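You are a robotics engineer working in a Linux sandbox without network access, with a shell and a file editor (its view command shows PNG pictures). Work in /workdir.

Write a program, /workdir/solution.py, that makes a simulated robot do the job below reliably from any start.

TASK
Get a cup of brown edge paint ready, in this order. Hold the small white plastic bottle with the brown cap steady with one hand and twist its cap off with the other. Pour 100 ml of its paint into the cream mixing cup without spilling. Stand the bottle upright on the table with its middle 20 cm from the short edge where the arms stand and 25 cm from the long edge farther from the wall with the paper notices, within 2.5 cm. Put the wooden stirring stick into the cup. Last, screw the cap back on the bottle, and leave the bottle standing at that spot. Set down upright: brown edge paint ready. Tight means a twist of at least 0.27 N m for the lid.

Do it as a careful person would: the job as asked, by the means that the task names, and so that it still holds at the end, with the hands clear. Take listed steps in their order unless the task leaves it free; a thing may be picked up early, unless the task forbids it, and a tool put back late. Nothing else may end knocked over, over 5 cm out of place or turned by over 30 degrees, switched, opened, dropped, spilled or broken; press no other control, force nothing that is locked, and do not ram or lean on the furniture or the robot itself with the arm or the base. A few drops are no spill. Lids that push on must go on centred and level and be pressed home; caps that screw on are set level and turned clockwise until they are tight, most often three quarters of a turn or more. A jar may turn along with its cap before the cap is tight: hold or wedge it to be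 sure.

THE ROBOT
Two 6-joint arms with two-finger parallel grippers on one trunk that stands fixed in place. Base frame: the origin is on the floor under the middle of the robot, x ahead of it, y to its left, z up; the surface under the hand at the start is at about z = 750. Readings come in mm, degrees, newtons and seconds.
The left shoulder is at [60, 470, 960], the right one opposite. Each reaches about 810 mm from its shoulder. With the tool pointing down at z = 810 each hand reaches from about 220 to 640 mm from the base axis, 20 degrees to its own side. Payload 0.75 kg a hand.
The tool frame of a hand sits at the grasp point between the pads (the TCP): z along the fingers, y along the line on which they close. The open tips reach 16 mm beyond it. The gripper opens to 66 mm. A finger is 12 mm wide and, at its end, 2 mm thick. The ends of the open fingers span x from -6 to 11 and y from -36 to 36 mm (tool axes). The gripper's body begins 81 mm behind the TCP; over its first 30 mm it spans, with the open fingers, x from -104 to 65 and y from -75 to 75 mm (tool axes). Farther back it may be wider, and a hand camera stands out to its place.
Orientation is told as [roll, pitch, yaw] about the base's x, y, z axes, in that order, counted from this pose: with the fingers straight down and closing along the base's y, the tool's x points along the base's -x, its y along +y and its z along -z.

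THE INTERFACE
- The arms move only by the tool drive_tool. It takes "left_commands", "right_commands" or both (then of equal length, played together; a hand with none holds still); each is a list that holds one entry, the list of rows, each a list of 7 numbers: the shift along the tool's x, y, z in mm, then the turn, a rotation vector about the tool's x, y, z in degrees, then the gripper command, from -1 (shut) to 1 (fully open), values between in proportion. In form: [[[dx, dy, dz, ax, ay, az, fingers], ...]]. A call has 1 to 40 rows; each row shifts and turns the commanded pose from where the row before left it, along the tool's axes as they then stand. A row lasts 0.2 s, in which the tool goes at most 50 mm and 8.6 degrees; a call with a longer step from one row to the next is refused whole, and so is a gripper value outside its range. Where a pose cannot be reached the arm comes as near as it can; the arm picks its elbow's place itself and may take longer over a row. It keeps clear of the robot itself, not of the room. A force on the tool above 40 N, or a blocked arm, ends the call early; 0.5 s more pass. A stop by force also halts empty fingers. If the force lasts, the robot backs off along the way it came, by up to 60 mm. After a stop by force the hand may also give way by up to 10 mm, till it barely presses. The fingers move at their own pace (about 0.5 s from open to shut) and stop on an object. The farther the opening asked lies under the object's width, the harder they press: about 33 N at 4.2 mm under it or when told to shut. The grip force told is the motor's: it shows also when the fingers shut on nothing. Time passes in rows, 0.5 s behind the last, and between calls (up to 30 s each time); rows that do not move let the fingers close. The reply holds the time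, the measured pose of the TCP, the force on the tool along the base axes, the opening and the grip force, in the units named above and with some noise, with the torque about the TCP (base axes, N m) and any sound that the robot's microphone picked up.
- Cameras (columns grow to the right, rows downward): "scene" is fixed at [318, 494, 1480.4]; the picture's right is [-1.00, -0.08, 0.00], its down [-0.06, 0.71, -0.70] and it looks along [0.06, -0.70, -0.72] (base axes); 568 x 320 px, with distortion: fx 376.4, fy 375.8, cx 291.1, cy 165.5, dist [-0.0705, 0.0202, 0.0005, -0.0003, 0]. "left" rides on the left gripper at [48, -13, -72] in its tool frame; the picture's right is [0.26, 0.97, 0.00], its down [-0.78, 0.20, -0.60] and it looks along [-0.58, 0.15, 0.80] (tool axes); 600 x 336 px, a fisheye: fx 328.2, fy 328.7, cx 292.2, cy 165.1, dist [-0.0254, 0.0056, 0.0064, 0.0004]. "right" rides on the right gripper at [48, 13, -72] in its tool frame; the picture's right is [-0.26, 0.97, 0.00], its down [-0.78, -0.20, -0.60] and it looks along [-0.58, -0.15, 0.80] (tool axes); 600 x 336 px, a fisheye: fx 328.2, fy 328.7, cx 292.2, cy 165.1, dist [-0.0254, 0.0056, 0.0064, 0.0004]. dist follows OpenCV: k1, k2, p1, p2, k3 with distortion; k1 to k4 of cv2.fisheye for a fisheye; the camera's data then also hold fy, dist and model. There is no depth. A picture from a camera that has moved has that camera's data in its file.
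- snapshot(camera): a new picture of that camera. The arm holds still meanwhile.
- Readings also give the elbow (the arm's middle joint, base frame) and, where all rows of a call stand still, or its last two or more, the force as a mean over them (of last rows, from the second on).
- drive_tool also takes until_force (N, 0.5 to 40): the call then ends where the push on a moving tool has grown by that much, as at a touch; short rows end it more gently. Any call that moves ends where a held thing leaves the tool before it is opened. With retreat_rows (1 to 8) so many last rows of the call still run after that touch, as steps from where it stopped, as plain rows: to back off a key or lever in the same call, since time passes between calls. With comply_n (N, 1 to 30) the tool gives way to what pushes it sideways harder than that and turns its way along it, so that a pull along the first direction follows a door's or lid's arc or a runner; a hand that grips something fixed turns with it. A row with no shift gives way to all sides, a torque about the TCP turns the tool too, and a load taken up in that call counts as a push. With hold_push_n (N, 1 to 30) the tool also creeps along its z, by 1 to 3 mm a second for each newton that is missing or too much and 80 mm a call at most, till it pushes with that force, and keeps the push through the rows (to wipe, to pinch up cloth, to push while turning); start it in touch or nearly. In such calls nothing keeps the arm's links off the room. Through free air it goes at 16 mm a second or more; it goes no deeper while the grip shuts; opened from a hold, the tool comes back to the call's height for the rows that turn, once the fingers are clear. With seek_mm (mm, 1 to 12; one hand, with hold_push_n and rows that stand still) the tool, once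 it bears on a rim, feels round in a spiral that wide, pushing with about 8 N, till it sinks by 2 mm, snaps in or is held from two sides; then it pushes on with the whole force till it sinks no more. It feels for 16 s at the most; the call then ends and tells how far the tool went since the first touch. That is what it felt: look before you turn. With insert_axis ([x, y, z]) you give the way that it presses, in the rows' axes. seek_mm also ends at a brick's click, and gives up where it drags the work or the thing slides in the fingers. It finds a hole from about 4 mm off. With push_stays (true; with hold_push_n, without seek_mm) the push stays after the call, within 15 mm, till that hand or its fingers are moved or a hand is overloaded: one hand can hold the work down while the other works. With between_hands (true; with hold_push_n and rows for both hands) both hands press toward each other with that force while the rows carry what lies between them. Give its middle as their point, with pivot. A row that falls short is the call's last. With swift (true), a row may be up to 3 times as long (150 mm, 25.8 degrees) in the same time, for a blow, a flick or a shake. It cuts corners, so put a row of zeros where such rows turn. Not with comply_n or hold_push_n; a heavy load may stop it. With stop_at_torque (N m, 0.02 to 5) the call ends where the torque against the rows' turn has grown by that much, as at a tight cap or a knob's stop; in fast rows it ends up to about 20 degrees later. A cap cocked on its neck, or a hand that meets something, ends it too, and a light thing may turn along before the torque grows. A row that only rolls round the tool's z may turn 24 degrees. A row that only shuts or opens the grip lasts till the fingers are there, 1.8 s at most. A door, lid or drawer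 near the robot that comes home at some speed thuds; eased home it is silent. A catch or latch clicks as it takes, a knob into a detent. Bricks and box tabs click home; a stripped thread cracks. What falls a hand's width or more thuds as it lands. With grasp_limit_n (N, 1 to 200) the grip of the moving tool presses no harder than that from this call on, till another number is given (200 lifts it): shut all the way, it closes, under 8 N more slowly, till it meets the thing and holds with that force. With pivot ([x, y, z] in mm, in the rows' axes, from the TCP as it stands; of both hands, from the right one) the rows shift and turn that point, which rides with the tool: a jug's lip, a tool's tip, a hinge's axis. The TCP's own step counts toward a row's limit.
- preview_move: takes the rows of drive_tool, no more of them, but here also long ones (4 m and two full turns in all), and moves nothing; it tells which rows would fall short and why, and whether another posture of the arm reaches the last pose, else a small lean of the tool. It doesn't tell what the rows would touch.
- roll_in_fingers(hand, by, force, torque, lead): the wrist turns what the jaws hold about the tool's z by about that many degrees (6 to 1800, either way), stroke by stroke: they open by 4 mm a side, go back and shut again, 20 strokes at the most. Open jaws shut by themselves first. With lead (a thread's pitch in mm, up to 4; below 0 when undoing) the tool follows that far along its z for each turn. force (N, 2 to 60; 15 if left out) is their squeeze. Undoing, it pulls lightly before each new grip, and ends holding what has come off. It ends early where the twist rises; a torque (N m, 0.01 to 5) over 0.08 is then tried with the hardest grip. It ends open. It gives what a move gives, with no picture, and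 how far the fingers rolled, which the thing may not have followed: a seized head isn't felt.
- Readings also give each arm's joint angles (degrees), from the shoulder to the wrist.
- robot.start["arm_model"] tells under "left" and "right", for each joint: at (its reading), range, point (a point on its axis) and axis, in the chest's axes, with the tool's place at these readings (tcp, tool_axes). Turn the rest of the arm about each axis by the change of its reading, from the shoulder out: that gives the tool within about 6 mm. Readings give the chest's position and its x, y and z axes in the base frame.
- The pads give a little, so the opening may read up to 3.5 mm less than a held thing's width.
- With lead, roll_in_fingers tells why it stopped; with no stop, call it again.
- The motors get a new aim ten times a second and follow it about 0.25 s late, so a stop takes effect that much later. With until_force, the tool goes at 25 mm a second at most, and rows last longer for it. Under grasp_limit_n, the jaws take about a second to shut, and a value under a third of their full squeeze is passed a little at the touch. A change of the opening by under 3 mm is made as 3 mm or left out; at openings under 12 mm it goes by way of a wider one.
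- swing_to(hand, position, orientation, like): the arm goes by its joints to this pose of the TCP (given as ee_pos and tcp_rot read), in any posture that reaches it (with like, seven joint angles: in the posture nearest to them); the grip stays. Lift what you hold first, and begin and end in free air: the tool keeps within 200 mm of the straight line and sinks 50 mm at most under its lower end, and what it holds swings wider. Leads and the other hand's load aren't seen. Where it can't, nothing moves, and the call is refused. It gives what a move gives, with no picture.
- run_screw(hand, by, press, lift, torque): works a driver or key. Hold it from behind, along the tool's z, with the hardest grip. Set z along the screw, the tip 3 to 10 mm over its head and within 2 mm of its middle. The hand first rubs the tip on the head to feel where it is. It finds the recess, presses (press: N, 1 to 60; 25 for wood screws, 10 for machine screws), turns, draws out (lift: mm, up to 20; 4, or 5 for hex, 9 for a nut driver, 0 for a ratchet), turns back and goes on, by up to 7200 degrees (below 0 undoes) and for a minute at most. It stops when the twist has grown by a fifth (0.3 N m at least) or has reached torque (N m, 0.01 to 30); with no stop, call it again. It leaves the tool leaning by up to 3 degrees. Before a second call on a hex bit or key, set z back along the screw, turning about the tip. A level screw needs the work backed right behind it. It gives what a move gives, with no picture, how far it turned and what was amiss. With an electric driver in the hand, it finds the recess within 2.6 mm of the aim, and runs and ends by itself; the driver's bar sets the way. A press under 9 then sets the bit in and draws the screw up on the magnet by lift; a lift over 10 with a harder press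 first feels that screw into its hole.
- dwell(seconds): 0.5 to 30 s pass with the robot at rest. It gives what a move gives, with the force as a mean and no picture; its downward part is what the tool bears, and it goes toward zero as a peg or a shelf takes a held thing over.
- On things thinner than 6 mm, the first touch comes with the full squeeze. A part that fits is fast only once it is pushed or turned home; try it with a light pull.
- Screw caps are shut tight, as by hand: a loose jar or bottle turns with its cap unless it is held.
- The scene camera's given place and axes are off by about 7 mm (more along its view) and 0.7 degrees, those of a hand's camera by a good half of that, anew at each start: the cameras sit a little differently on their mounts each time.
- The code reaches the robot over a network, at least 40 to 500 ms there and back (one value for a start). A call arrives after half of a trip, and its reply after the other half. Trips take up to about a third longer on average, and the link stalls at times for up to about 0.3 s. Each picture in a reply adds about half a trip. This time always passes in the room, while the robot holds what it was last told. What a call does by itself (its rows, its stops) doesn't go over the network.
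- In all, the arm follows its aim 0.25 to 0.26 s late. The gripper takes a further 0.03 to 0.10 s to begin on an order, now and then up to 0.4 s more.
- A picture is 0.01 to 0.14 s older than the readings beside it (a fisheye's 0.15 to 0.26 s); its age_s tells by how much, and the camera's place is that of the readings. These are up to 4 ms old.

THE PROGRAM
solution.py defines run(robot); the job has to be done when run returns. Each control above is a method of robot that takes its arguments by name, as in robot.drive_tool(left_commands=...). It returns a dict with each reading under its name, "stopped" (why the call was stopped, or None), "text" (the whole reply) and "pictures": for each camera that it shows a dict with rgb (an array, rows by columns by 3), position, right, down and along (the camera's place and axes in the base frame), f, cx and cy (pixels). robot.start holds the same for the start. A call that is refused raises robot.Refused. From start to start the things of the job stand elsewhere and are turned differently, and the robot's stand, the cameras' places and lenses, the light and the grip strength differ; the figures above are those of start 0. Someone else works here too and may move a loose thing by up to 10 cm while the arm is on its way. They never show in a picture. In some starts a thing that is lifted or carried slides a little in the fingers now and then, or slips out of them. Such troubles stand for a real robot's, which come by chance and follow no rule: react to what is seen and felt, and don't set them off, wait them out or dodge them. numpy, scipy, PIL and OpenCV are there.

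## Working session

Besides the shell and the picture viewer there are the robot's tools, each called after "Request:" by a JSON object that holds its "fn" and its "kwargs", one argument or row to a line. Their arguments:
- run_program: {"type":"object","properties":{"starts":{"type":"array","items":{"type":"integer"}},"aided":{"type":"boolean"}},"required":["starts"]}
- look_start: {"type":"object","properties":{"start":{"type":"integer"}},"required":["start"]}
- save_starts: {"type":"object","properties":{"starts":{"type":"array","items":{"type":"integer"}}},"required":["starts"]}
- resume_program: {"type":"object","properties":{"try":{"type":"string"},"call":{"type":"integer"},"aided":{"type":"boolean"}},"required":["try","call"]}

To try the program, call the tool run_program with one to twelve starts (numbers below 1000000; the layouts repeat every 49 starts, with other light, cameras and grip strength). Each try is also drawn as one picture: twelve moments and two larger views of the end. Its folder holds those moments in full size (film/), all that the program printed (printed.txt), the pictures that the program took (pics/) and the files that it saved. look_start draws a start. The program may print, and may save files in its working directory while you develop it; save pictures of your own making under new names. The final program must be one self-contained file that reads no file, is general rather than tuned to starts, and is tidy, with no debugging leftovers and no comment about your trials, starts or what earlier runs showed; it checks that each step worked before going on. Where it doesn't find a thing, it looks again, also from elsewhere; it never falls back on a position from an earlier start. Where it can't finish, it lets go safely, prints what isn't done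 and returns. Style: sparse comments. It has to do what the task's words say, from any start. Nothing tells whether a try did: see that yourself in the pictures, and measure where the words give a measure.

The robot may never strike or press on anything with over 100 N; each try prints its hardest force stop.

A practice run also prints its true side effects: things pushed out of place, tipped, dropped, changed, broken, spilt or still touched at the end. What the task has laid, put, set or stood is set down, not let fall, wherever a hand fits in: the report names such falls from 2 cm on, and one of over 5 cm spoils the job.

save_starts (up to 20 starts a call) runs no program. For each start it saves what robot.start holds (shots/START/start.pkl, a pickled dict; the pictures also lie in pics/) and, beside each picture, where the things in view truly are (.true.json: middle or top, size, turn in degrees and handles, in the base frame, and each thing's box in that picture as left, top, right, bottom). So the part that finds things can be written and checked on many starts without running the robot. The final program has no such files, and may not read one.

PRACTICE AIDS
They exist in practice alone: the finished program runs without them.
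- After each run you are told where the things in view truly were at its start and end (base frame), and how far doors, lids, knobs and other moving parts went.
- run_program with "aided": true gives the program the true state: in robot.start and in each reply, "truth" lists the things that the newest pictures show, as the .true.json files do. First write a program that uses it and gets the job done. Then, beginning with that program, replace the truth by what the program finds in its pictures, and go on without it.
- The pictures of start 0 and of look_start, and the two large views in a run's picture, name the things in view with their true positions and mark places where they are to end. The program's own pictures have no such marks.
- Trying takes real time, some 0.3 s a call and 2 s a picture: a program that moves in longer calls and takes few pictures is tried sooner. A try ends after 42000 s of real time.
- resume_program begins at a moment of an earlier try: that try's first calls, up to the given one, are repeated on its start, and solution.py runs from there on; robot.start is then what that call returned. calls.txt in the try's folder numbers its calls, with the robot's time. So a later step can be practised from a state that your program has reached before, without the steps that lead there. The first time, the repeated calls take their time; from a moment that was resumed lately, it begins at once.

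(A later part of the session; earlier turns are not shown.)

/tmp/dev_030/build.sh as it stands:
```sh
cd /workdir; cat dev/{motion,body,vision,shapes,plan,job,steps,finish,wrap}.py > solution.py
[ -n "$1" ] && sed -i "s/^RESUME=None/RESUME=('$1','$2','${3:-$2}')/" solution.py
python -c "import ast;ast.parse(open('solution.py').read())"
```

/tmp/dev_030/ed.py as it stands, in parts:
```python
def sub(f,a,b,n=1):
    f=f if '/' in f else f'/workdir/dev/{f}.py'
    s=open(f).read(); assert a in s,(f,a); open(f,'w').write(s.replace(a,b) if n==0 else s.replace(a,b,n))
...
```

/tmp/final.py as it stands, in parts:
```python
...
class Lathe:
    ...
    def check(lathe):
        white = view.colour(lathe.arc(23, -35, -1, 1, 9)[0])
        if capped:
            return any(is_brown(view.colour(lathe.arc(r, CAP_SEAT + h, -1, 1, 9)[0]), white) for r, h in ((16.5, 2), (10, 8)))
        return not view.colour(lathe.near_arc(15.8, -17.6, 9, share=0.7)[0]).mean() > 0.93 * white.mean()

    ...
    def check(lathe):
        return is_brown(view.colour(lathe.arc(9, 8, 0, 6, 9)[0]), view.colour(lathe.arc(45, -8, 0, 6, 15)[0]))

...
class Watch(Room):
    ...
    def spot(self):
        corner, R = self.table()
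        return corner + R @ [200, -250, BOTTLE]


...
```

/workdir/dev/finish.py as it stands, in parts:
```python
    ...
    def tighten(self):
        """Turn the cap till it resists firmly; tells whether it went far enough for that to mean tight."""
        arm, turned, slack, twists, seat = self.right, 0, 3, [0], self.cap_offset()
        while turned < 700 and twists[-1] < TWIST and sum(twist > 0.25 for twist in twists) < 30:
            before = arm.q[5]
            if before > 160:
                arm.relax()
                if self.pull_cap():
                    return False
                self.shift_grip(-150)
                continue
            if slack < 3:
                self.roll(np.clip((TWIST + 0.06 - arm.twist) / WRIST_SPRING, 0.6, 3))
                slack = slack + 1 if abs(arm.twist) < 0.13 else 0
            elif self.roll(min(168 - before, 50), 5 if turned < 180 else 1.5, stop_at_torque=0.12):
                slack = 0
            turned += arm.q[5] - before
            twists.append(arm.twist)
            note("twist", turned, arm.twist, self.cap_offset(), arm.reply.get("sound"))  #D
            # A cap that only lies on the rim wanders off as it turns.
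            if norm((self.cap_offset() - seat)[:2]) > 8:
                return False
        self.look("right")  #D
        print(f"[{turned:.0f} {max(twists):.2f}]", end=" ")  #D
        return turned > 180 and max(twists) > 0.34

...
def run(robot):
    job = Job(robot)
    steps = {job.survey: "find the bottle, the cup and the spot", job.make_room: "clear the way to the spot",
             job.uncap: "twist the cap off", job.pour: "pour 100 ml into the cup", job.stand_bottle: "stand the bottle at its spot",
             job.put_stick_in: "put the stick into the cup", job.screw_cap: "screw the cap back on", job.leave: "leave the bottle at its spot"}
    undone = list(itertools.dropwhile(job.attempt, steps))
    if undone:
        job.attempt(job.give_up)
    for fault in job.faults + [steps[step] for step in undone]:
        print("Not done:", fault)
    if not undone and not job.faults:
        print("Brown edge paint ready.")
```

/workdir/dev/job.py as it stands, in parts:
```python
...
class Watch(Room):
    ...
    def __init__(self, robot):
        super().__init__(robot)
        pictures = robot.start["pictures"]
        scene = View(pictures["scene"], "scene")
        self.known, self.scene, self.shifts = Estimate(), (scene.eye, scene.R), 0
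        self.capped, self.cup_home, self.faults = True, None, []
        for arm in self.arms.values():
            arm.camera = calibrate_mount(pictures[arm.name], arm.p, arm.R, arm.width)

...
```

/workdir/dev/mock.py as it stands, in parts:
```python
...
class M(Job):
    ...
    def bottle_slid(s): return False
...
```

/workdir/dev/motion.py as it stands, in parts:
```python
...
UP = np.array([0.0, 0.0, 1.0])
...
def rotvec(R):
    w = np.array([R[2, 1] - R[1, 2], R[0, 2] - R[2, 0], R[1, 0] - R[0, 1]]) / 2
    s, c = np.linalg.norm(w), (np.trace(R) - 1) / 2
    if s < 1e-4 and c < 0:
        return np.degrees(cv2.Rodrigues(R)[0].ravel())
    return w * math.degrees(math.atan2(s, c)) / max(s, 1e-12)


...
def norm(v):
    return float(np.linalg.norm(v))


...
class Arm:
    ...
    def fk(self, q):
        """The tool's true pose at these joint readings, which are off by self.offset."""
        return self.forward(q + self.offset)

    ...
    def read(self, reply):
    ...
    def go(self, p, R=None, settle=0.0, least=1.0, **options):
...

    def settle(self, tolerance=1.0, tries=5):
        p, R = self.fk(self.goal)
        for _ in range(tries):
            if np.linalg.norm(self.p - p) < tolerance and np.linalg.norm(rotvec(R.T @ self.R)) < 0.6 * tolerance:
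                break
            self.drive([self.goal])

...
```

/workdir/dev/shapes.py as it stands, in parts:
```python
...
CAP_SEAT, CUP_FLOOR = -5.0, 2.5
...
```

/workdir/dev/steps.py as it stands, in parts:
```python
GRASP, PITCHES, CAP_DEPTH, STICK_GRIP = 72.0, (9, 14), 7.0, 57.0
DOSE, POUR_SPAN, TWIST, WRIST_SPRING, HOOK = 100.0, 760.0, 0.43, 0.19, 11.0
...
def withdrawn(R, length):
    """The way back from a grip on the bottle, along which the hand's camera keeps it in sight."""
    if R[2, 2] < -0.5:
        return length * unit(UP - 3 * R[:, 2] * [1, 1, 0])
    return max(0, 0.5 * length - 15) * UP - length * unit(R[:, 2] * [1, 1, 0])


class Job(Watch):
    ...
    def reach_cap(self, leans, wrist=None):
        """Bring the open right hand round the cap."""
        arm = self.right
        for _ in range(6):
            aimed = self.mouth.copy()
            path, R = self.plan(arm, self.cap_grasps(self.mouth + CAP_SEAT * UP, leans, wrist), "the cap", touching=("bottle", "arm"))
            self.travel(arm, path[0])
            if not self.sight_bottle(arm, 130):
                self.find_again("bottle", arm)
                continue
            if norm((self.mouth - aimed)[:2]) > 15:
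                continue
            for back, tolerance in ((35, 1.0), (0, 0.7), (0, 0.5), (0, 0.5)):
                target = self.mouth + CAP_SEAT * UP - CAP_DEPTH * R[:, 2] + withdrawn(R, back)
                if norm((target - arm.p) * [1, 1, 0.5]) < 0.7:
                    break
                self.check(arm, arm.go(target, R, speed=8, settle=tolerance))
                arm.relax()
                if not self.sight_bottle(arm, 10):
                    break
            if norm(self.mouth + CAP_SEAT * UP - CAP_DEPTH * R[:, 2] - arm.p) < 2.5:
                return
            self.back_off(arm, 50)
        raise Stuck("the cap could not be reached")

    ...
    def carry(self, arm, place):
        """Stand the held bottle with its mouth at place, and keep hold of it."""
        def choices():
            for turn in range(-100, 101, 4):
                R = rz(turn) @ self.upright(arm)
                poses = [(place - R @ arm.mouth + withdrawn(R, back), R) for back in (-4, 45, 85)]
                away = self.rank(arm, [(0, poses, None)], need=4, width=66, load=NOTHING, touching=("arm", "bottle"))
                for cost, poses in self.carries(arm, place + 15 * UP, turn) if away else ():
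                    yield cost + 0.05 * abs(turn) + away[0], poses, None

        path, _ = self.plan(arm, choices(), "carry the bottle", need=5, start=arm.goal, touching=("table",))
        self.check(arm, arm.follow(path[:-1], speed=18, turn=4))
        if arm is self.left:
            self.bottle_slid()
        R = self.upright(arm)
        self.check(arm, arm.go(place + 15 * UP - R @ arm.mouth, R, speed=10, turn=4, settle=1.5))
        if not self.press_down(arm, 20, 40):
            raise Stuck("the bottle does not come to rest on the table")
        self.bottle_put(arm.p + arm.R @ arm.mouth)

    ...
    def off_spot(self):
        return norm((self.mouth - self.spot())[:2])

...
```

```bash
cd /workdir; cat dev/ed.py; python - <<'E'
exec(open('/workdir/dev/ed.py').read())
sub('motion','''    def settle(self, tolerance=1.0, tries=5):
        p, R = self.fk(self.goal)
        for _ in range(tries):
            if np.linalg.norm(self.p - p) < tolerance and np.linalg.norm(rotvec(R.T @ self.R)) < 0.6 * tolerance:
''','''    def settle(self, tolerance):
        """Close in on the goal; sticky joints overshoot, so less is asked with each try."""
        p, R = self.fk(self.goal)
        for enough in tolerance * np.array([1, 1, 1, 1.3, 1.7, 2.1, 2.5]):
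            if norm(self.p - p) < enough and norm(rotvec(R.T @ self.R)) < 0.6 * enough:
''')
sub('steps','''            for back, tolerance in ((35, 1.0), (0, 0.7), (0, 0.5), (0, 0.5)):
                target = self.mouth + CAP_SEAT * UP - CAP_DEPTH * R[:, 2] + withdrawn(R, back)
                if norm((target - arm.p) * [1, 1, 0.5]) < 0.7:
                    break
                self.check(arm, arm.go(target, R, speed=8, settle=tolerance))
''','''            for back, enough in ((35, 0.7), (0, 0.7), (0, 0.7), (0, 0.9), (0, 1.3), (0, 1.7), (0, 2.0)):
                target = self.mouth + CAP_SEAT * UP - CAP_DEPTH * R[:, 2] + withdrawn(R, back)
                if norm((target - arm.p) * [1, 1, 0.5]) < enough:
                    break
                self.check(arm, arm.go(target, R, speed=8, settle=1.0 if back else 0.6))
''')
sub('steps','''        self.bottle_slid()
        if abs(poured - DOSE) > 10:''','''        self.poured = poured
        self.bottle_slid()
        if abs(poured - DOSE) > 10:''')
sub('finish','''        print(f"[{turned:.0f} {max(twists):.2f}]", end=" ")  #D
        return turned > 180 and max(twists) > 0.34''','''        print(f"[{turned:.0f}]", end=" ")  #D
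        self.tightness = max(twists)
        return turned > 180 and self.tightness > 0.34''')
sub('finish','''        print("Brown edge paint ready.")''','''        print(f"Brown edge paint ready: {job.poured:.0f} ml in the cup, the cap turned to {job.tightness:.2f} N m, "
              f"the bottle {job.off_spot():.0f} mm from its spot.")''')
sub('job','''        self.capped, self.cup_home, self.faults = True, None, []''','''        self.capped, self.cup_home, self.poured, self.tightness, self.faults = True, None, 0.0, 0.0, []''')
E
grep -n "settle(" dev/{motion,plan,job,steps,finish}.py; bash dev/build.sh; cat dev/mockall.sh; cat dev/mock.py | head -90
```

```text
def sub(f,a,b,n=1):
    f=f if '/' in f else f'/workdir/dev/{f}.py'
    s=open(f).read(); assert a in s,(f,a); open(f,'w').write(s.replace(a,b) if n==0 else s.replace(a,b,n))
def cut(f,a,b,new=''):
    f=f'/workdir/dev/{f}.py'; s=open(f).read(); i=s.index(a); j=s.index(b,i) if b else len(s); open(f,'w').write(s[:i]+new+s[j:])
dev/motion.py:285:            self.settle(settle)
dev/motion.py:288:    def settle(self, tolerance):
dev/steps.py:430:            arm.settle(2.0)
# usage: mockall.sh "seeds" [moved]
cd /workdir; export OMP_NUM_THREADS=1
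for s in $1; do python dev/mock.py "range(0,49,2)" $s $2 > /tmp/m_${s}_0.txt & python dev/mock.py "range(1,49,2)" $s $2 > /tmp/m_${s}_1.txt; wait; echo seed $s; cat /tmp/m_${s}_?.txt | awk '/^[a-z_]+: /{if(!m)m=$0; n++; next} {if(n||/FAIL/) print substr($0,1,150), "<<", n, m; n=0; m=""}'; done
PARTS=['motion','body','vision','shapes','plan','job','steps','finish']; exec(open('/workdir/dev/env.py').read())
import time,traceback
NOTES=[]
def note(*a): NOTES.append(a)
class Fake:
    def __init__(s,n): s.start=start(n); s.T=truth(n)
def put(self,q): self.q=np.array(q,float); self.p,self.R=self.fk(self.q)
def fplay(self,path,**o): self.cmd=np.array(path[-1]); put(self,self.goal)
Arm.play=fplay
def ffollow(self,points,**o):
    self.goal=np.array(points[-1],float); self.cmd=self.goal.copy(); put(self,self.goal)
    low=0
    if self.holds=='bottle' and (self.R@self.up)[2]>.99: low=898-(self.p+self.R@self.mouth)[2]
    elif self.p[2]<790: low=max(750-(self.p+self.R@[x,0,16.5])[2] for x in(-2,8))
    if low>0: put(self,self.inverse(self.p+low*UP,self.R,self.q+self.offset)-self.offset)
Arm.follow=ffollow; Arm.call=lambda *a,**k:None; Arm.settle=lambda *a,**k:None
def frelax(s): s.goal=s.q.copy()
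Arm.relax=frelax
def fgrip(s,o,**k): s.fingers=o/33-1; s.width=o if o else (13 if s.width<33 and s.p[2]<800 else 31.9 if s.name=='right' else 51)
Arm.grip=fgrip
find_stick.share=0,0
class M(Job):
    def look(s,camera,cap=False):
        v=View(s.robot.start['pictures'][camera],camera); return v
    def spot_bottle(s,*a): s.mouth=s.mouth if s.mouth is not None else s.m0.copy(); return True
    def spot_cup(s,*a): s.cup=s.c0.copy() if s.cup is None else s.cup; return Sighting(s.cup,UP,1,None)
    def spot_stick(s,*a): s.stick=s.s0.copy(); return True
    def spot_cap(s,*a): return True
    def bottle_slid(s): return False
    def let_go(s,arm):
        if arm.holds=='stick': s.s0=np.r_[(arm.p+arm.R@(arm.tip-75*arm.along))[:2],bearing(arm.R@arm.along)]; note('plan','c FETCH',0,0,0)
        Job.let_go(s,arm)
    def sight_bottle(s,arm,reach): return True
    def cap_in_hand(s): pass
    def rake(s,path,draw):
        note('plan','the RAKE',0,0,0); s.travel(s.left,path[0]); s.left.follow(path); s.s0=s.s0-draw*(1-12/norm(draw))
    def shift_cup(s,arm,path,shift): s.travel(arm,path[0]); arm.follow(path); s.cup=s.cup+shift
    def sight_handle(s,v): return True
    def cup_moved(s,v=None):
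        if getattr(s,'late',None) is not None and not s.capped: s.cup,s.late=s.late,None; return True
        return False
    def tighten(s): s.right.follow([s.right.goal+[0,0,0,0,0,260]]); return True
    def find_table(s):
        c=np.r_[s.t0[:2],750]; h=s.t0[2]
        for corner,heading,distance in((np.array([230,130,750.]),0,330),(c,h,210)):
            poses=s.viewpoints(s.left, corner + rz(heading) @ [25, -35, 0], [distance], [89], [0], ((0, -0.17), (0, 0.1)))
            s.peer(s.left, poses, corner_outline([*corner[:2], heading, heading])[0])
        s.known['table'][:]=s.t0
    def pour(s):
        R,rim=s.bring_to_cup(); [s.tilt_to(R,t) for t in(50,100,0)]
def setup(n,seed=0,moved=0):
    r=Fake(n); j=M(r); T=r.T; rng=np.random.default_rng(seed*100+n)
    j.jit=rng.normal(0,3,(3,3))*[1,1,0]*(seed>0)+0.
    if seed:
        for a in j.arms.values(): a.offset=rng.normal(0,1,6)*Estimate.HAND[:6]; put(a,a.q)
    j.m0=np.r_[T['brown paint bottle']['centre'][:2],898.]+j.jit[0]; j.c0=np.r_[T['mixing cup']['centre'][:2],840.]+j.jit[1]
    t=T.get('steel table',dict(top=[880,-170,750],yaw=-90)); h=t['yaw']+90; c=np.array(t['top'])+rz(h)@[-630,380,0]; j.t0=np.r_[c[:2],h]
    t=T['stirring stick']; j.s0=np.r_[t['centre'][:2],t['yaw']]+j.jit[2]*[1,1,.5]; j.known['table'][:]=j.t0
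    while moved==3:
        s=j.s0+rz(rng.uniform(0,360))[:,0]*rng.uniform(40,100); P=stick_outline(s)[0]
        if j.on_table(P,5,400).all() and min(np.linalg.norm((P-x)[:,:2],axis=1).min() for x in(j.m0,j.c0,j.spot()))>40: j.s0=s; break
    late,c00=moved==4,j.c0.copy(); moved=2 if late else moved
    while moved in(1,2):
        d=rz(rng.uniform(0,360))[:,0]*rng.uniform(40,100); m,c=(j.m0+d,j.c0) if moved==1 else (j.m0,j.c0+d)
        j.known['table'][:]=j.t0; j.spot_stick()
        if norm((m-c)[:2])>85 and j.on_table((m,c)[moved-1],45,400) and (moved==1 or norm((c-j.spot())[:2])>75) and min(np.linalg.norm((stick_outline(j.stick)[0]-x)[:,:2],axis=1).min() for x in((m,c)[moved-1],))>40: j.m0,j.c0=m,c; break
    if late: j.late,j.c0=j.c0,c00
    return j
STEPS='survey make_room uncap pour stand_bottle put_stick_in screw_cap leave'.split()
def short(a):
    if a[0]=='cup shift': return f'CUP {a[1]} {a[2]} {a[4][:2].round()}'
    if a[0]=='TROUBLE' and 'Stuck' not in a[1]: return a[1]
    if a[0]=='plan': return f'{"CARRY" if a[1][:2]=="ca" else a[1].split()[-1]}:{a[2]}/{a[4]}' if a[1]!='look' and (a[2]>60 or 'RAKE' in a[1] or a[4]<12 or a[1][0]=='c') else ''
    return f'P:{a[2]},{a[3]}/{a[4]}{a[5]}' if a[0]=='pour way' else ''
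if __name__=='__main__':
  seed,moved=([int(a) for a in sys.argv[2:]]+[0,0])[:2]
  for n in eval(sys.argv[1]):
    NOTES.clear(); t0=time.time(); err=''
    try:
        j=setup(n,seed,moved)
        for step in STEPS:
            if not j.attempt(getattr(j,step)): raise Stuck('gave up')
        if seed==9: j.left.holds=None; j.give_up()
    except Stuck as e: err=f'FAIL {step}: {e} {j.mouth[:2].round()} {j.cup[:2].round()} {j.spot()[:2].round()}'
    except Exception: err=traceback.format_exc()
    print(n,err,round(time.time()-t0),'|',' '.join(filter(None,map(short,NOTES))),flush=True)
```

```bash
cd /workdir; bash dev/mockall.sh "0"; python dev/final.py; python -c "import ast;ast.parse(open('solution.py').read())"; head -30 solution.py; grep -c "#" solution.py
```

```text
seed 0
unused defs []
unused attrs set()
unused globals set()
2108 lines; longest 155
"""Gets a cup of brown edge paint ready.

The left hand holds, pours and stands the bottle and puts the stick into the cup; the right hand works the cap
and, with its camera, watches the paint rise. Lengths are in mm and angles in degrees, in the base frame unless told otherwise.
"""
import collections
import contextlib
import itertools
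import math

import cv2
import numpy as np

UP = np.array([0.0, 0.0, 1.0])
DOWN = np.diag([-1.0, 1.0, -1.0])
NOTHING = np.zeros((0, 4))


def rot(v):
    return cv2.Rodrigues(np.radians(np.asarray(v, float)))[0]


def rotvec(R):
    w = np.array([R[2, 1] - R[1, 2], R[0, 2] - R[2, 0], R[1, 0] - R[0, 1]]) / 2
    s, c = np.linalg.norm(w), (np.trace(R) - 1) / 2
    if s < 1e-4 and c < 0:
        return np.degrees(cv2.Rodrigues(R)[0].ravel())
    return w * math.degrees(math.atan2(s, c)) / max(s, 1e-12)


12
```

Request:
{"fn": "run_program", "kwargs": {
  "starts": [19600,19601,19602,19603,19607,19613,19617,19619,19623,19624]
}}

```text
start 19600: the program ran to its end; ended at 397 s after 298 calls; force stops 0; side effects: none; picture: runs/035_start19600/film.png
truly, at the start (base frame, mm): brown paint bottle middle [400.0, -135.0, 824.0], turned -90.0 degrees; mixing cup middle [480.0, -2.0, 795.0], turned -35.0 degrees; steel table top [830.0, -220.0, 750.0], turned -90.0 degrees; stirring stick middle [256.0, 54.0, 752.0], turned 70.0 degrees; lid middle [400.0, -135.0, 893.0], turned -90.0 degrees; leather tab middle [339.0, -273.0, 751.0], turned -40.0 degrees; leather tab middle [399.0, -224.0, 751.0], turned -45.0 degrees; leather tab middle [347.0, -286.0, 753.0], turned -79.0 degrees; leather tab middle [382.0, -270.0, 754.0], turned 33.0 degrees; leather tab middle [370.0, -275.0, 752.0], turned 75.0 degrees; leather tab middle [419.0, -258.0, 758.0], turned 1.0 degrees; leather tab middle [246.0, -286.0, 751.0], turned -66.0 degrees; leather tab middle [270.0, -297.0, 751.0], turned -68.0 degrees; leather tab middle [409.0, -277.0, 757.0], turned 5.0 degrees; leather tab middle [416.0, -268.0, 756.0], turned -33.0 degrees; leather tab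 middle [378.0, -317.0, 761.0], turned 74.0 degrees
truly, at the end (base frame, mm): brown paint bottle middle [406.0, -91.0, 824.0], turned -78.0 degrees; mixing cup middle [480.0, -2.0, 795.0], turned -35.0 degrees; stirring stick middle [496.0, 3.0, 819.0], turned 14.0 degrees; pink paint box flap middle [264.0, -452.0, 807.0], turned to -0.0 degrees (shut 0.0, open 115.0); edge paint box middle [260.0, -494.0, 788.0], turned -95.0 degrees; pink box roller middle [258.0, -524.0, 794.0], turned to 0.0 degrees (shut 0.0, open 360.0); round bamboo stand middle [274.0, -499.0, 759.0], turned -90.0 degrees; leather tab middle [240.0, -368.0, 751.0], turned -58.0 degrees; leather tab middle [325.0, -418.0, 755.0], turned -63.0 degrees; leather tab middle [321.0, -375.0, 760.0], turned -30.0 degrees; leather tab middle [319.0, -396.0, 754.0], turned -45.0 degrees; leather tab middle [332.0, -376.0, 758.0], turned 3.0 degrees; leather tab middle [343.0, -399.0, 759.0], turned -43.0 degrees; leather tab middle [323.0, -382.0, 753.0], turned -13.0 degrees; leather tab middle [329.0, -378.0, 755.0], turned -7.0 degrees; leather tab middle [334.0, -406.0, 752.0], turned 20.0 degrees
truly, parts that move: pink paint box flap turns from 0 (shut) to 115 (open) degrees: -0 at the start, -0 to -0 on the way, -0 at the end; pink box roller turns from 0 (shut) to 360 (open) degrees: 0 at the start, 0 to 0 on the way, 0 at the end
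Brown edge paint ready: 97 ml in the cup, the cap turned to 0.44 N m, the bottle 4 mm from its spot.

start 19601: the program ran to its end; ended at 848 s after 570 calls; force stops 0; side effects: brown bottle/cap on the floor; brown bottle/cap was dropped, not set down; picture: runs/035_start19601/film.png
truly, at the start (base frame, mm): brown paint bottle middle [456.0, -69.0, 824.0], turned 9.0 degrees; mixing cup middle [620.0, 62.0, 795.0], turned 121.0 degrees; steel table top [830.0, -220.0, 750.0], turned -90.0 degrees; stirring stick middle [418.0, 0.0, 752.0], turned -5.0 degrees; lid middle [456.0, -69.0, 893.0], turned 8.0 degrees; leather tab middle [399.0, -224.0, 751.0], turned -45.0 degrees; leather tab middle [339.0, -272.0, 751.0], turned -40.0 degrees; leather tab middle [382.0, -270.0, 754.0], turned 33.0 degrees; leather tab middle [370.0, -275.0, 752.0], turned 75.0 degrees; leather tab middle [347.0, -286.0, 753.0], turned -79.0 degrees; leather tab middle [419.0, -258.0, 758.0], turned 1.0 degrees; leather tab middle [416.0, -268.0, 756.0], turned -33.0 degrees; leather tab middle [409.0, -277.0, 757.0], turned 5.0 degrees; leather tab middle [426.0, -253.0, 753.0], turned 3.0 degrees; leather tab middle [408.0, -271.0, 752.0], turned 15.0 degrees; leather tab middle [246.0, -286.0, 751.0], turned -66.0 degrees
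truly, at the end (base frame, mm): brown paint bottle middle [401.0, -85.0, 824.0], turned -3.0 degrees; mixing cup middle [620.0, 62.0, 795.0], turned 121.0 degrees; steel table top [830.0, -220.0, 750.0], turned -90.0 degrees; stirring stick middle [635.0, 67.0, 824.0], turned -162.0 degrees; pink paint box flap middle [264.0, -452.0, 807.0], turned to -0.0 degrees (shut 0.0, open 115.0); edge paint box middle [260.0, -494.0, 788.0], turned -95.0 degrees; pink box roller middle [258.0, -524.0, 794.0], turned to 0.0 degrees (shut 0.0, open 360.0); round bamboo stand middle [274.0, -498.0, 759.0], turned -90.0 degrees; leather tab middle [240.0, -368.0, 751.0], turned -58.0 degrees; leather tab middle [325.0, -418.0, 755.0], turned -63.0 degrees; leather tab middle [321.0, -375.0, 760.0], turned -30.0 degrees; leather tab middle [319.0, -396.0, 754.0], turned -45.0 degrees; leather tab middle [343.0, -399.0, 759.0], turned -43.0 degrees; leather tab middle [332.0, -376.0, 758.0], turned 3.0 degrees; leather tab middle [323.0, -382.0, 753.0], turned -13.0 degrees; leather tab middle [344.0, -436.0, 755.0], turned -35.0 degrees
truly, parts that move: pink paint box flap turns from 0 (shut) to 115 (open) degrees: -0 at the start, -0 to -0 on the way, -0 at the end; pink box roller turns from 0 (shut) to 360 (open) degrees: 0 at the start, 0 to 0 on the way, 0 at the end
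screw_cap: the cap does not take the thread
screw_cap: the cap does not take the thread
screw_cap: the right hand was stopped: stopped in row 4 (right hand): the held thing left the tool; the commanded pose is now the measured one
screw_cap: the cap is not to be found
Not done: screw the cap back on
Not done: leave the bottle at its spot

start 19602: the program ran to its end; ended at 434 s after 296 calls; force stops 0; side effects: none; picture: runs/035_start19602/film.png
truly, at the start (base frame, mm): brown paint bottle middle [449.0, -83.0, 824.0], turned -132.0 degrees; mixing cup middle [411.0, 148.0, 795.0], turned -147.0 degrees; steel table top [830.0, -170.0, 750.0], turned -90.0 degrees; stirring stick middle [254.0, 102.0, 752.0], turned -39.0 degrees; lid middle [449.0, -83.0, 893.0], turned -132.0 degrees; leather tab middle [399.0, -174.0, 751.0], turned -45.0 degrees; leather tab middle [419.0, -208.0, 758.0], turned 1.0 degrees; leather tab middle [382.0, -220.0, 754.0], turned 33.0 degrees; leather tab middle [339.0, -222.0, 751.0], turned -40.0 degrees; leather tab middle [370.0, -225.0, 752.0], turned 75.0 degrees; leather tab middle [416.0, -218.0, 756.0], turned -33.0 degrees; leather tab middle [426.0, -203.0, 753.0], turned 3.0 degrees; leather tab middle [409.0, -227.0, 757.0], turned 5.0 degrees; leather tab middle [347.0, -236.0, 753.0], turned -79.0 degrees; leather tab middle [408.0, -221.0, 752.0], turned 15.0 degrees; leather tab middle [445.0, -220.0, 758.0], turned -39.0 degrees
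truly, at the end (base frame, mm): brown paint bottle middle [411.0, -46.0, 824.0], turned -130.0 degrees; mixing cup middle [411.0, 148.0, 795.0], turned -147.0 degrees; stirring stick middle [423.0, 160.0, 819.0], turned 45.0 degrees; pink paint box flap middle [264.0, -402.0, 807.0], turned to -0.0 degrees (shut 0.0, open 115.0); pink box roller middle [258.0, -474.0, 794.0], turned to 0.0 degrees (shut 0.0, open 360.0); edge paint box middle [260.0, -444.0, 788.0], turned -95.0 degrees; round bamboo stand middle [274.0, -448.0, 759.0], turned -90.0 degrees; leather tab middle [325.0, -368.0, 755.0], turned -63.0 degrees; leather tab middle [240.0, -318.0, 751.0], turned -58.0 degrees; leather tab middle [344.0, -386.0, 755.0], turned -35.0 degrees; leather tab middle [360.0, -394.0, 761.0], turned 11.0 degrees; leather tab middle [319.0, -346.0, 754.0], turned -45.0 degrees; leather tab middle [339.0, -373.0, 752.0], turned 10.0 degrees; leather tab middle [321.0, -325.0, 760.0], turned -30.0 degrees; leather tab middle [334.0, -356.0, 752.0], turned 20.0 degrees; leather tab middle [343.0, -349.0, 759.0], turned -43.0 degrees
truly, parts that move: pink paint box flap turns from 0 (shut) to 115 (open) degrees: -0 at the start, -0 to -0 on the way, -0 at the end; pink box roller turns from 0 (shut) to 360 (open) degrees: 0 at the start, 0 to 0 on the way, 0 at the end
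Brown edge paint ready: 98 ml in the cup, the cap turned to 0.49 N m, the bottle 7 mm from its spot.

start 19603: the program ran to its end; ended at 421 s after 273 calls; force stops 0; side effects: none; picture: runs/035_start19603/film.png
truly, at the start (base frame, mm): brown paint bottle middle [391.0, -115.0, 824.0], turned -138.0 degrees; mixing cup middle [492.0, -7.0, 795.0], turned -52.0 degrees; steel table top [830.0, -270.0, 750.0], turned -90.0 degrees; stirring stick middle [280.0, 51.0, 752.0], turned -69.0 degrees; lid middle [391.0, -115.0, 893.0], turned -138.0 degrees; leather tab middle [399.0, -274.0, 751.0], turned -45.0 degrees; leather tab middle [338.0, -323.0, 751.0], turned -40.0 degrees; leather tab middle [347.0, -336.0, 753.0], turned -79.0 degrees; leather tab middle [382.0, -320.0, 754.0], turned 33.0 degrees; leather tab middle [246.0, -336.0, 751.0], turned -66.0 degrees; leather tab middle [370.0, -325.0, 752.0], turned 75.0 degrees; leather tab middle [270.0, -347.0, 751.0], turned -68.0 degrees; leather tab middle [419.0, -308.0, 758.0], turned 1.0 degrees; leather tab middle [416.0, -318.0, 756.0], turned -33.0 degrees; leather tab middle [224.0, -343.0, 751.0], turned -88.0 degrees; leather tab middle [409.0, -327.0, 757.0], turned 5.0 degrees
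truly, at the end (base frame, mm): brown paint bottle middle [403.0, -144.0, 824.0], turned -138.0 degrees; mixing cup middle [492.0, -7.0, 795.0], turned -52.0 degrees; stirring stick middle [509.0, -7.0, 819.0], turned -175.0 degrees; pink paint box flap middle [264.0, -502.0, 807.0], turned to -0.0 degrees (shut 0.0, open 115.0); edge paint box middle [260.0, -544.0, 788.0], turned -95.0 degrees; pink box roller middle [258.0, -574.0, 794.0], turned to 0.0 degrees (shut 0.0, open 360.0); leather tab middle [240.0, -418.0, 751.0], turned -58.0 degrees; leather tab middle [321.0, -425.0, 760.0], turned -30.0 degrees; leather tab middle [319.0, -446.0, 754.0], turned -45.0 degrees; leather tab middle [332.0, -426.0, 758.0], turned 3.0 degrees; leather tab middle [325.0, -468.0, 755.0], turned -63.0 degrees; leather tab middle [329.0, -428.0, 755.0], turned -7.0 degrees; leather tab middle [323.0, -432.0, 753.0], turned -13.0 degrees; round bamboo stand middle [274.0, -549.0, 759.0], turned -90.0 degrees; leather tab middle [224.0, -343.0, 751.0], turned -88.0 degrees; leather tab middle [343.0, -449.0, 759.0], turned -43.0 degrees
truly, parts that move: pink paint box flap turns from 0 (shut) to 115 (open) degrees: -0 at the start, -0 to -0 on the way, -0 at the end; pink box roller turns from 0 (shut) to 360 (open) degrees: 0 at the start, 0 to 0 on the way, 0 at the end
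Brown edge paint ready: 98 ml in the cup, the cap turned to 0.53 N m, the bottle 2 mm from its spot.

start 19607: the program ran to its end; ended at 494 s after 291 calls; force stops 0; side effects: none; picture: runs/035_start19607/film.png
truly, at the start (base frame, mm): brown paint bottle middle [301.0, -144.0, 824.0], turned 167.0 degrees; mixing cup middle [484.0, 10.0, 795.0], turned -48.0 degrees; steel table top [830.0, -220.0, 750.0], turned -90.0 degrees; stirring stick middle [345.0, 10.0, 752.0], turned 158.0 degrees; lid middle [301.0, -144.0, 893.0], turned 167.0 degrees; leather tab middle [399.0, -224.0, 751.0], turned -45.0 degrees; leather tab middle [419.0, -258.0, 758.0], turned 1.0 degrees; leather tab middle [382.0, -270.0, 754.0], turned 33.0 degrees; leather tab middle [416.0, -268.0, 756.0], turned -33.0 degrees; leather tab middle [409.0, -277.0, 757.0], turned 5.0 degrees; leather tab middle [370.0, -275.0, 752.0], turned 75.0 degrees; leather tab middle [339.0, -273.0, 751.0], turned -40.0 degrees; leather tab middle [426.0, -254.0, 753.0], turned 3.0 degrees; leather tab middle [347.0, -286.0, 753.0], turned -79.0 degrees; leather tab middle [445.0, -270.0, 758.0], turned -39.0 degrees; leather tab middle [408.0, -299.0, 758.0], turned -36.0 degrees
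truly, at the end (base frame, mm): brown paint bottle middle [401.0, -86.0, 824.0], turned -146.0 degrees; mixing cup middle [484.0, 10.0, 795.0], turned -48.0 degrees; steel table top [830.0, -220.0, 750.0], turned -90.0 degrees; stirring stick middle [497.0, 20.0, 824.0], turned 23.0 degrees; pink paint box flap middle [264.0, -452.0, 807.0], turned to -0.0 degrees (shut 0.0, open 115.0); edge paint box middle [260.0, -494.0, 788.0], turned -95.0 degrees; pink box roller middle [258.0, -524.0, 794.0], turned to 0.0 degrees (shut 0.0, open 360.0); round bamboo stand middle [274.0, -499.0, 759.0], turned -90.0 degrees; leather tab middle [240.0, -368.0, 751.0], turned -58.0 degrees; leather tab middle [325.0, -418.0, 755.0], turned -63.0 degrees; leather tab middle [321.0, -375.0, 760.0], turned -30.0 degrees; leather tab middle [319.0, -396.0, 754.0], turned -45.0 degrees; leather tab middle [332.0, -376.0, 758.0], turned 3.0 degrees; leather tab middle [343.0, -399.0, 759.0], turned -43.0 degrees; leather tab middle [323.0, -382.0, 753.0], turned -13.0 degrees; leather tab middle [344.0, -436.0, 755.0], turned -35.0 degrees
truly, parts that move: pink paint box flap turns from 0 (shut) to 115 (open) degrees: -0 at the start, -0 to -0 on the way, -0 at the end; pink box roller turns from 0 (shut) to 360 (open) degrees: 0 at the start, 0 to 0 on the way, 0 at the end
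Brown edge paint ready: 102 ml in the cup, the cap turned to 0.46 N m, the bottle 3 mm from its spot.

start 19613: the program ran to its end; ended at 425 s after 270 calls; force stops 0; side effects: none; picture: runs/035_start19613/film.png
truly, at the start (base frame, mm): brown paint bottle middle [368.0, -91.0, 824.0], turned -3.0 degrees; mixing cup middle [514.0, 28.0, 795.0], turned -66.0 degrees; steel table top [830.0, -270.0, 750.0], turned -90.0 degrees; stirring stick middle [250.0, -113.0, 752.0], turned -88.0 degrees; lid middle [368.0, -91.0, 893.0], turned -3.0 degrees; leather tab middle [399.0, -274.0, 751.0], turned -45.0 degrees; leather tab middle [419.0, -308.0, 758.0], turned 1.0 degrees; leather tab middle [382.0, -320.0, 754.0], turned 33.0 degrees; leather tab middle [416.0, -318.0, 756.0], turned -33.0 degrees; leather tab middle [426.0, -303.0, 753.0], turned 3.0 degrees; leather tab middle [409.0, -327.0, 757.0], turned 5.0 degrees; leather tab middle [370.0, -325.0, 752.0], turned 75.0 degrees; leather tab middle [339.0, -322.0, 751.0], turned -40.0 degrees; leather tab middle [408.0, -321.0, 752.0], turned 15.0 degrees; leather tab middle [347.0, -336.0, 753.0], turned -79.0 degrees; leather tab middle [445.0, -320.0, 758.0], turned -39.0 degrees
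truly, at the end (base frame, mm): brown paint bottle middle [407.0, -144.0, 824.0], turned -2.0 degrees; mixing cup middle [514.0, 28.0, 795.0], turned -66.0 degrees; steel table top [830.0, -270.0, 750.0], turned -90.0 degrees; stirring stick middle [530.0, 31.0, 819.0], turned -172.0 degrees; pink paint box flap middle [264.0, -502.0, 807.0], turned to -0.0 degrees (shut 0.0, open 115.0); edge paint box middle [260.0, -544.0, 788.0], turned -95.0 degrees; pink box roller middle [258.0, -574.0, 794.0], turned to 0.0 degrees (shut 0.0, open 360.0); leather tab middle [240.0, -418.0, 751.0], turned -58.0 degrees; leather tab middle [321.0, -425.0, 760.0], turned -30.0 degrees; leather tab middle [319.0, -446.0, 754.0], turned -45.0 degrees; leather tab middle [332.0, -426.0, 758.0], turned 3.0 degrees; leather tab middle [325.0, -468.0, 755.0], turned -63.0 degrees; round bamboo stand middle [274.0, -548.0, 759.0], turned -90.0 degrees; leather tab middle [323.0, -432.0, 753.0], turned -13.0 degrees; leather tab middle [343.0, -449.0, 759.0], turned -43.0 degrees; leather tab middle [326.0, -402.0, 754.0], turned 37.0 degrees
truly, parts that move: pink paint box flap turns from 0 (shut) to 115 (open) degrees: -0 at the start, -0 to -0 on the way, -0 at the end; pink box roller turns from 0 (shut) to 360 (open) degrees: 0 at the start, 0 to 0 on the way, 0 at the end
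Brown edge paint ready: 103 ml in the cup, the cap turned to 0.44 N m, the bottle 8 mm from its spot.

start 19617: the program ran to its end; ended at 408 s after 297 calls; force stops 0; side effects: none; picture: runs/035_start19617/film.png
truly, at the start (base frame, mm): brown paint bottle middle [355.0, -64.0, 824.0], turned -102.0 degrees; mixing cup middle [493.0, -109.0, 795.0], turned -119.0 degrees; steel table top [830.0, -220.0, 750.0], turned -90.0 degrees; stirring stick middle [261.0, 78.0, 752.0], turned 49.0 degrees; lid middle [355.0, -64.0, 893.0], turned -102.0 degrees; leather tab middle [399.0, -224.0, 751.0], turned -45.0 degrees; leather tab middle [339.0, -272.0, 751.0], turned -40.0 degrees; leather tab middle [382.0, -270.0, 754.0], turned 33.0 degrees; leather tab middle [347.0, -286.0, 753.0], turned -79.0 degrees; leather tab middle [370.0, -275.0, 752.0], turned 75.0 degrees; leather tab middle [419.0, -258.0, 758.0], turned 1.0 degrees; leather tab middle [246.0, -286.0, 751.0], turned -66.0 degrees; leather tab middle [270.0, -297.0, 751.0], turned -68.0 degrees; leather tab middle [416.0, -268.0, 756.0], turned -33.0 degrees; leather tab middle [409.0, -277.0, 757.0], turned 5.0 degrees; leather tab middle [365.0, -298.0, 751.0], turned -96.0 degrees
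truly, at the end (base frame, mm): brown paint bottle middle [404.0, -86.0, 824.0], turned -84.0 degrees; mixing cup middle [493.0, -109.0, 795.0], turned -119.0 degrees; stirring stick middle [509.0, -105.0, 819.0], turned 18.0 degrees; pink paint box flap middle [264.0, -452.0, 807.0], turned to -0.0 degrees (shut 0.0, open 115.0); edge paint box middle [260.0, -494.0, 788.0], turned -95.0 degrees; pink box roller middle [258.0, -524.0, 794.0], turned to 0.0 degrees (shut 0.0, open 360.0); round bamboo stand middle [274.0, -498.0, 759.0], turned -90.0 degrees; leather tab middle [240.0, -368.0, 751.0], turned -58.0 degrees; leather tab middle [325.0, -418.0, 755.0], turned -63.0 degrees; leather tab middle [321.0, -375.0, 760.0], turned -30.0 degrees; leather tab middle [319.0, -396.0, 754.0], turned -45.0 degrees; leather tab middle [332.0, -376.0, 758.0], turned 3.0 degrees; leather tab middle [343.0, -399.0, 759.0], turned -43.0 degrees; leather tab middle [323.0, -382.0, 753.0], turned -13.0 degrees; leather tab middle [344.0, -436.0, 755.0], turned -35.0 degrees; leather tab middle [329.0, -378.0, 755.0], turned -7.0 degrees
truly, parts that move: pink paint box flap turns from 0 (shut) to 115 (open) degrees: -0 at the start, -0 to -0 on the way, -0 at the end; pink box roller turns from 0 (shut) to 360 (open) degrees: 0 at the start, 0 to 0 on the way, 0 at the end
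Brown edge paint ready: 100 ml in the cup, the cap turned to 0.48 N m, the bottle 2 mm from its spot.

start 19619: the program ran to its end; ended at 441 s after 317 calls; force stops 0; side effects: none; picture: runs/035_start19619/film.png
truly, at the start (base frame, mm): brown paint bottle middle [486.0, -56.0, 824.0], turned -62.0 degrees; mixing cup middle [381.0, 75.0, 795.0], turned 46.0 degrees; steel table top [830.0, -170.0, 750.0], turned -90.0 degrees; stirring stick middle [245.0, 1.0, 752.0], turned -65.0 degrees; lid middle [486.0, -56.0, 893.0], turned -62.0 degrees; leather tab middle [399.0, -174.0, 751.0], turned -45.0 degrees; leather tab middle [339.0, -222.0, 751.0], turned -40.0 degrees; leather tab middle [382.0, -220.0, 754.0], turned 33.0 degrees; leather tab middle [370.0, -225.0, 752.0], turned 75.0 degrees; leather tab middle [347.0, -236.0, 753.0], turned -79.0 degrees; leather tab middle [419.0, -208.0, 758.0], turned 1.0 degrees; leather tab middle [409.0, -227.0, 757.0], turned 5.0 degrees; leather tab middle [416.0, -218.0, 756.0], turned -33.0 degrees; leather tab middle [408.0, -221.0, 752.0], turned 15.0 degrees; leather tab middle [378.0, -267.0, 761.0], turned 74.0 degrees; leather tab middle [426.0, -203.0, 753.0], turned 3.0 degrees
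truly, at the end (base frame, mm): brown paint bottle middle [406.0, -38.0, 824.0], turned -43.0 degrees; mixing cup middle [381.0, 75.0, 795.0], turned 46.0 degrees; steel table top [830.0, -170.0, 750.0], turned -90.0 degrees; stirring stick middle [384.0, 91.0, 819.0], turned 80.0 degrees; pink box roller middle [258.0, -474.0, 794.0], turned to 0.0 degrees (shut 0.0, open 360.0); pink paint box flap middle [264.0, -402.0, 807.0], turned to -0.0 degrees (shut 0.0, open 115.0); edge paint box middle [260.0, -444.0, 788.0], turned -95.0 degrees; round bamboo stand middle [274.0, -448.0, 759.0], turned -90.0 degrees; leather tab middle [360.0, -394.0, 761.0], turned 11.0 degrees; leather tab middle [344.0, -386.0, 755.0], turned -35.0 degrees; leather tab middle [325.0, -368.0, 755.0], turned -63.0 degrees; leather tab middle [373.0, -396.0, 759.0], turned -12.0 degrees; leather tab middle [339.0, -373.0, 752.0], turned 10.0 degrees; leather tab middle [370.0, -403.0, 753.0], turned 18.0 degrees; leather tab middle [355.0, -387.0, 751.0], turned -1.0 degrees; leather tab middle [384.0, -414.0, 753.0], turned -30.0 degrees
truly, parts that move: pink box roller turns from 0 (shut) to 360 (open) degrees: 0 at the start, 0 to 0 on the way, 0 at the end; pink paint box flap turns from 0 (shut) to 115 (open) degrees: -0 at the start, -0 to -0 on the way, -0 at the end
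Brown edge paint ready: 101 ml in the cup, the cap turned to 0.47 N m, the bottle 4 mm from its spot.

start 19623: the program ran to its end; ended at 430 s after 294 calls; force stops 0; side effects: none; picture: runs/035_start19623/film.png
truly, at the start (base frame, mm): brown paint bottle middle [483.0, -147.0, 824.0], turned 25.0 degrees; mixing cup middle [438.0, 86.0, 795.0], turned 178.0 degrees; steel table top [880.0, -220.0, 750.0], turned -90.0 degrees; stirring stick middle [311.0, -13.0, 752.0], turned -118.0 degrees; lid middle [483.0, -147.0, 893.0], turned 25.0 degrees; leather tab middle [389.0, -272.0, 751.0], turned -40.0 degrees; leather tab middle [320.0, -297.0, 751.0], turned -68.0 degrees; leather tab middle [397.0, -286.0, 753.0], turned -79.0 degrees; leather tab middle [296.0, -286.0, 751.0], turned -66.0 degrees; leather tab middle [420.0, -275.0, 752.0], turned 75.0 degrees; leather tab middle [428.0, -317.0, 761.0], turned 74.0 degrees; leather tab middle [274.0, -293.0, 751.0], turned -88.0 degrees; leather tab middle [432.0, -270.0, 754.0], turned 33.0 degrees; leather tab middle [412.0, -342.0, 761.0], turned -64.0 degrees; leather tab middle [391.0, -344.0, 758.0], turned 54.0 degrees; leather tab middle [415.0, -298.0, 751.0], turned -96.0 degrees
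truly, at the end (base frame, mm): brown paint bottle middle [452.0, -92.0, 824.0], turned 38.0 degrees; mixing cup middle [438.0, 86.0, 795.0], turned 178.0 degrees; steel table top [880.0, -220.0, 750.0], turned -90.0 degrees; stirring stick middle [452.0, 96.0, 819.0], turned 41.0 degrees; pink paint box flap middle [314.0, -452.0, 807.0], turned to -0.0 degrees (shut 0.0, open 115.0); pink box roller middle [308.0, -524.0, 794.0], turned to 0.0 degrees (shut 0.0, open 360.0); edge paint box middle [310.0, -494.0, 788.0], turned -95.0 degrees; round bamboo stand middle [324.0, -498.0, 759.0], turned -90.0 degrees; leather tab middle [290.0, -368.0, 751.0], turned -58.0 degrees; leather tab middle [375.0, -418.0, 755.0], turned -63.0 degrees; leather tab middle [369.0, -396.0, 754.0], turned -45.0 degrees; leather tab middle [371.0, -375.0, 760.0], turned -30.0 degrees; leather tab middle [274.0, -293.0, 751.0], turned -88.0 degrees; leather tab middle [373.0, -382.0, 753.0], turned -13.0 degrees; leather tab middle [382.0, -376.0, 758.0], turned 3.0 degrees; leather tab middle [379.0, -378.0, 755.0], turned -7.0 degrees
truly, parts that move: pink paint box flap turns from 0 (shut) to 115 (open) degrees: -0 at the start, -0 to -0 on the way, -0 at the end; pink box roller turns from 0 (shut) to 360 (open) degrees: 0 at the start, 0 to 0 on the way, 0 at the end
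Brown edge paint ready: 98 ml in the cup, the cap turned to 0.46 N m, the bottle 3 mm from its spot.

start 19624: the program ran to its end; ended at 547 s after 342 calls; force stops 0; side effects: none; picture: runs/035_start19624/film.png
truly, at the start (base frame, mm): brown paint bottle middle [433.0, -209.0, 824.0], turned -102.0 degrees; mixing cup middle [518.0, 61.0, 795.0], turned 126.0 degrees; steel table top [880.0, -270.0, 750.0], turned -90.0 degrees; stirring stick middle [347.0, -83.0, 752.0], turned 45.0 degrees; lid middle [433.0, -209.0, 893.0], turned -102.0 degrees; leather tab middle [428.0, -367.0, 761.0], turned 74.0 degrees; leather tab middle [397.0, -336.0, 753.0], turned -79.0 degrees; leather tab middle [432.0, -320.0, 754.0], turned 33.0 degrees; leather tab middle [420.0, -325.0, 752.0], turned 75.0 degrees; leather tab middle [389.0, -322.0, 751.0], turned -40.0 degrees; leather tab middle [459.0, -327.0, 757.0], turned 5.0 degrees; leather tab middle [469.0, -308.0, 758.0], turned 1.0 degrees; leather tab middle [412.0, -392.0, 761.0], turned -64.0 degrees; leather tab middle [435.0, -390.0, 763.0], turned 6.0 degrees; leather tab middle [458.0, -349.0, 758.0], turned -36.0 degrees; leather tab middle [438.0, -375.0, 759.0], turned -56.0 degrees
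truly, at the end (base frame, mm): brown paint bottle middle [455.0, -140.0, 824.0], turned -94.0 degrees; mixing cup middle [518.0, 61.0, 795.0], turned 125.0 degrees; steel table top [880.0, -270.0, 750.0], turned -90.0 degrees; stirring stick middle [534.0, 66.0, 819.0], turned 15.0 degrees; pink paint box flap middle [314.0, -502.0, 807.0], turned to -0.0 degrees (shut 0.0, open 115.0); edge paint box middle [310.0, -544.0, 788.0], turned -95.0 degrees; pink box roller middle [308.0, -574.0, 794.0], turned to 0.0 degrees (shut 0.0, open 360.0); leather tab middle [290.0, -418.0, 751.0], turned -58.0 degrees; leather tab middle [274.0, -343.0, 751.0], turned -88.0 degrees; round bamboo stand middle [324.0, -548.0, 759.0], turned -90.0 degrees; leather tab middle [371.0, -425.0, 760.0], turned -30.0 degrees; leather tab middle [296.0, -336.0, 751.0], turned -66.0 degrees; leather tab middle [369.0, -446.0, 754.0], turned -45.0 degrees; leather tab middle [320.0, -347.0, 751.0], turned -68.0 degrees; leather tab middle [375.0, -468.0, 755.0], turned -63.0 degrees; leather tab middle [382.0, -426.0, 758.0], turned 3.0 degrees
truly, parts that move: pink paint box flap turns from 0 (shut) to 115 (open) degrees: -0 at the start, -0 to -0 on the way, -0 at the end; pink box roller turns from 0 (shut) to 360 (open) degrees: 0 at the start, 0 to 0 on the way, 0 at the end
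Brown edge paint ready: 101 ml in the cup, the cap turned to 0.57 N m, the bottle 4 mm from its spot.
```

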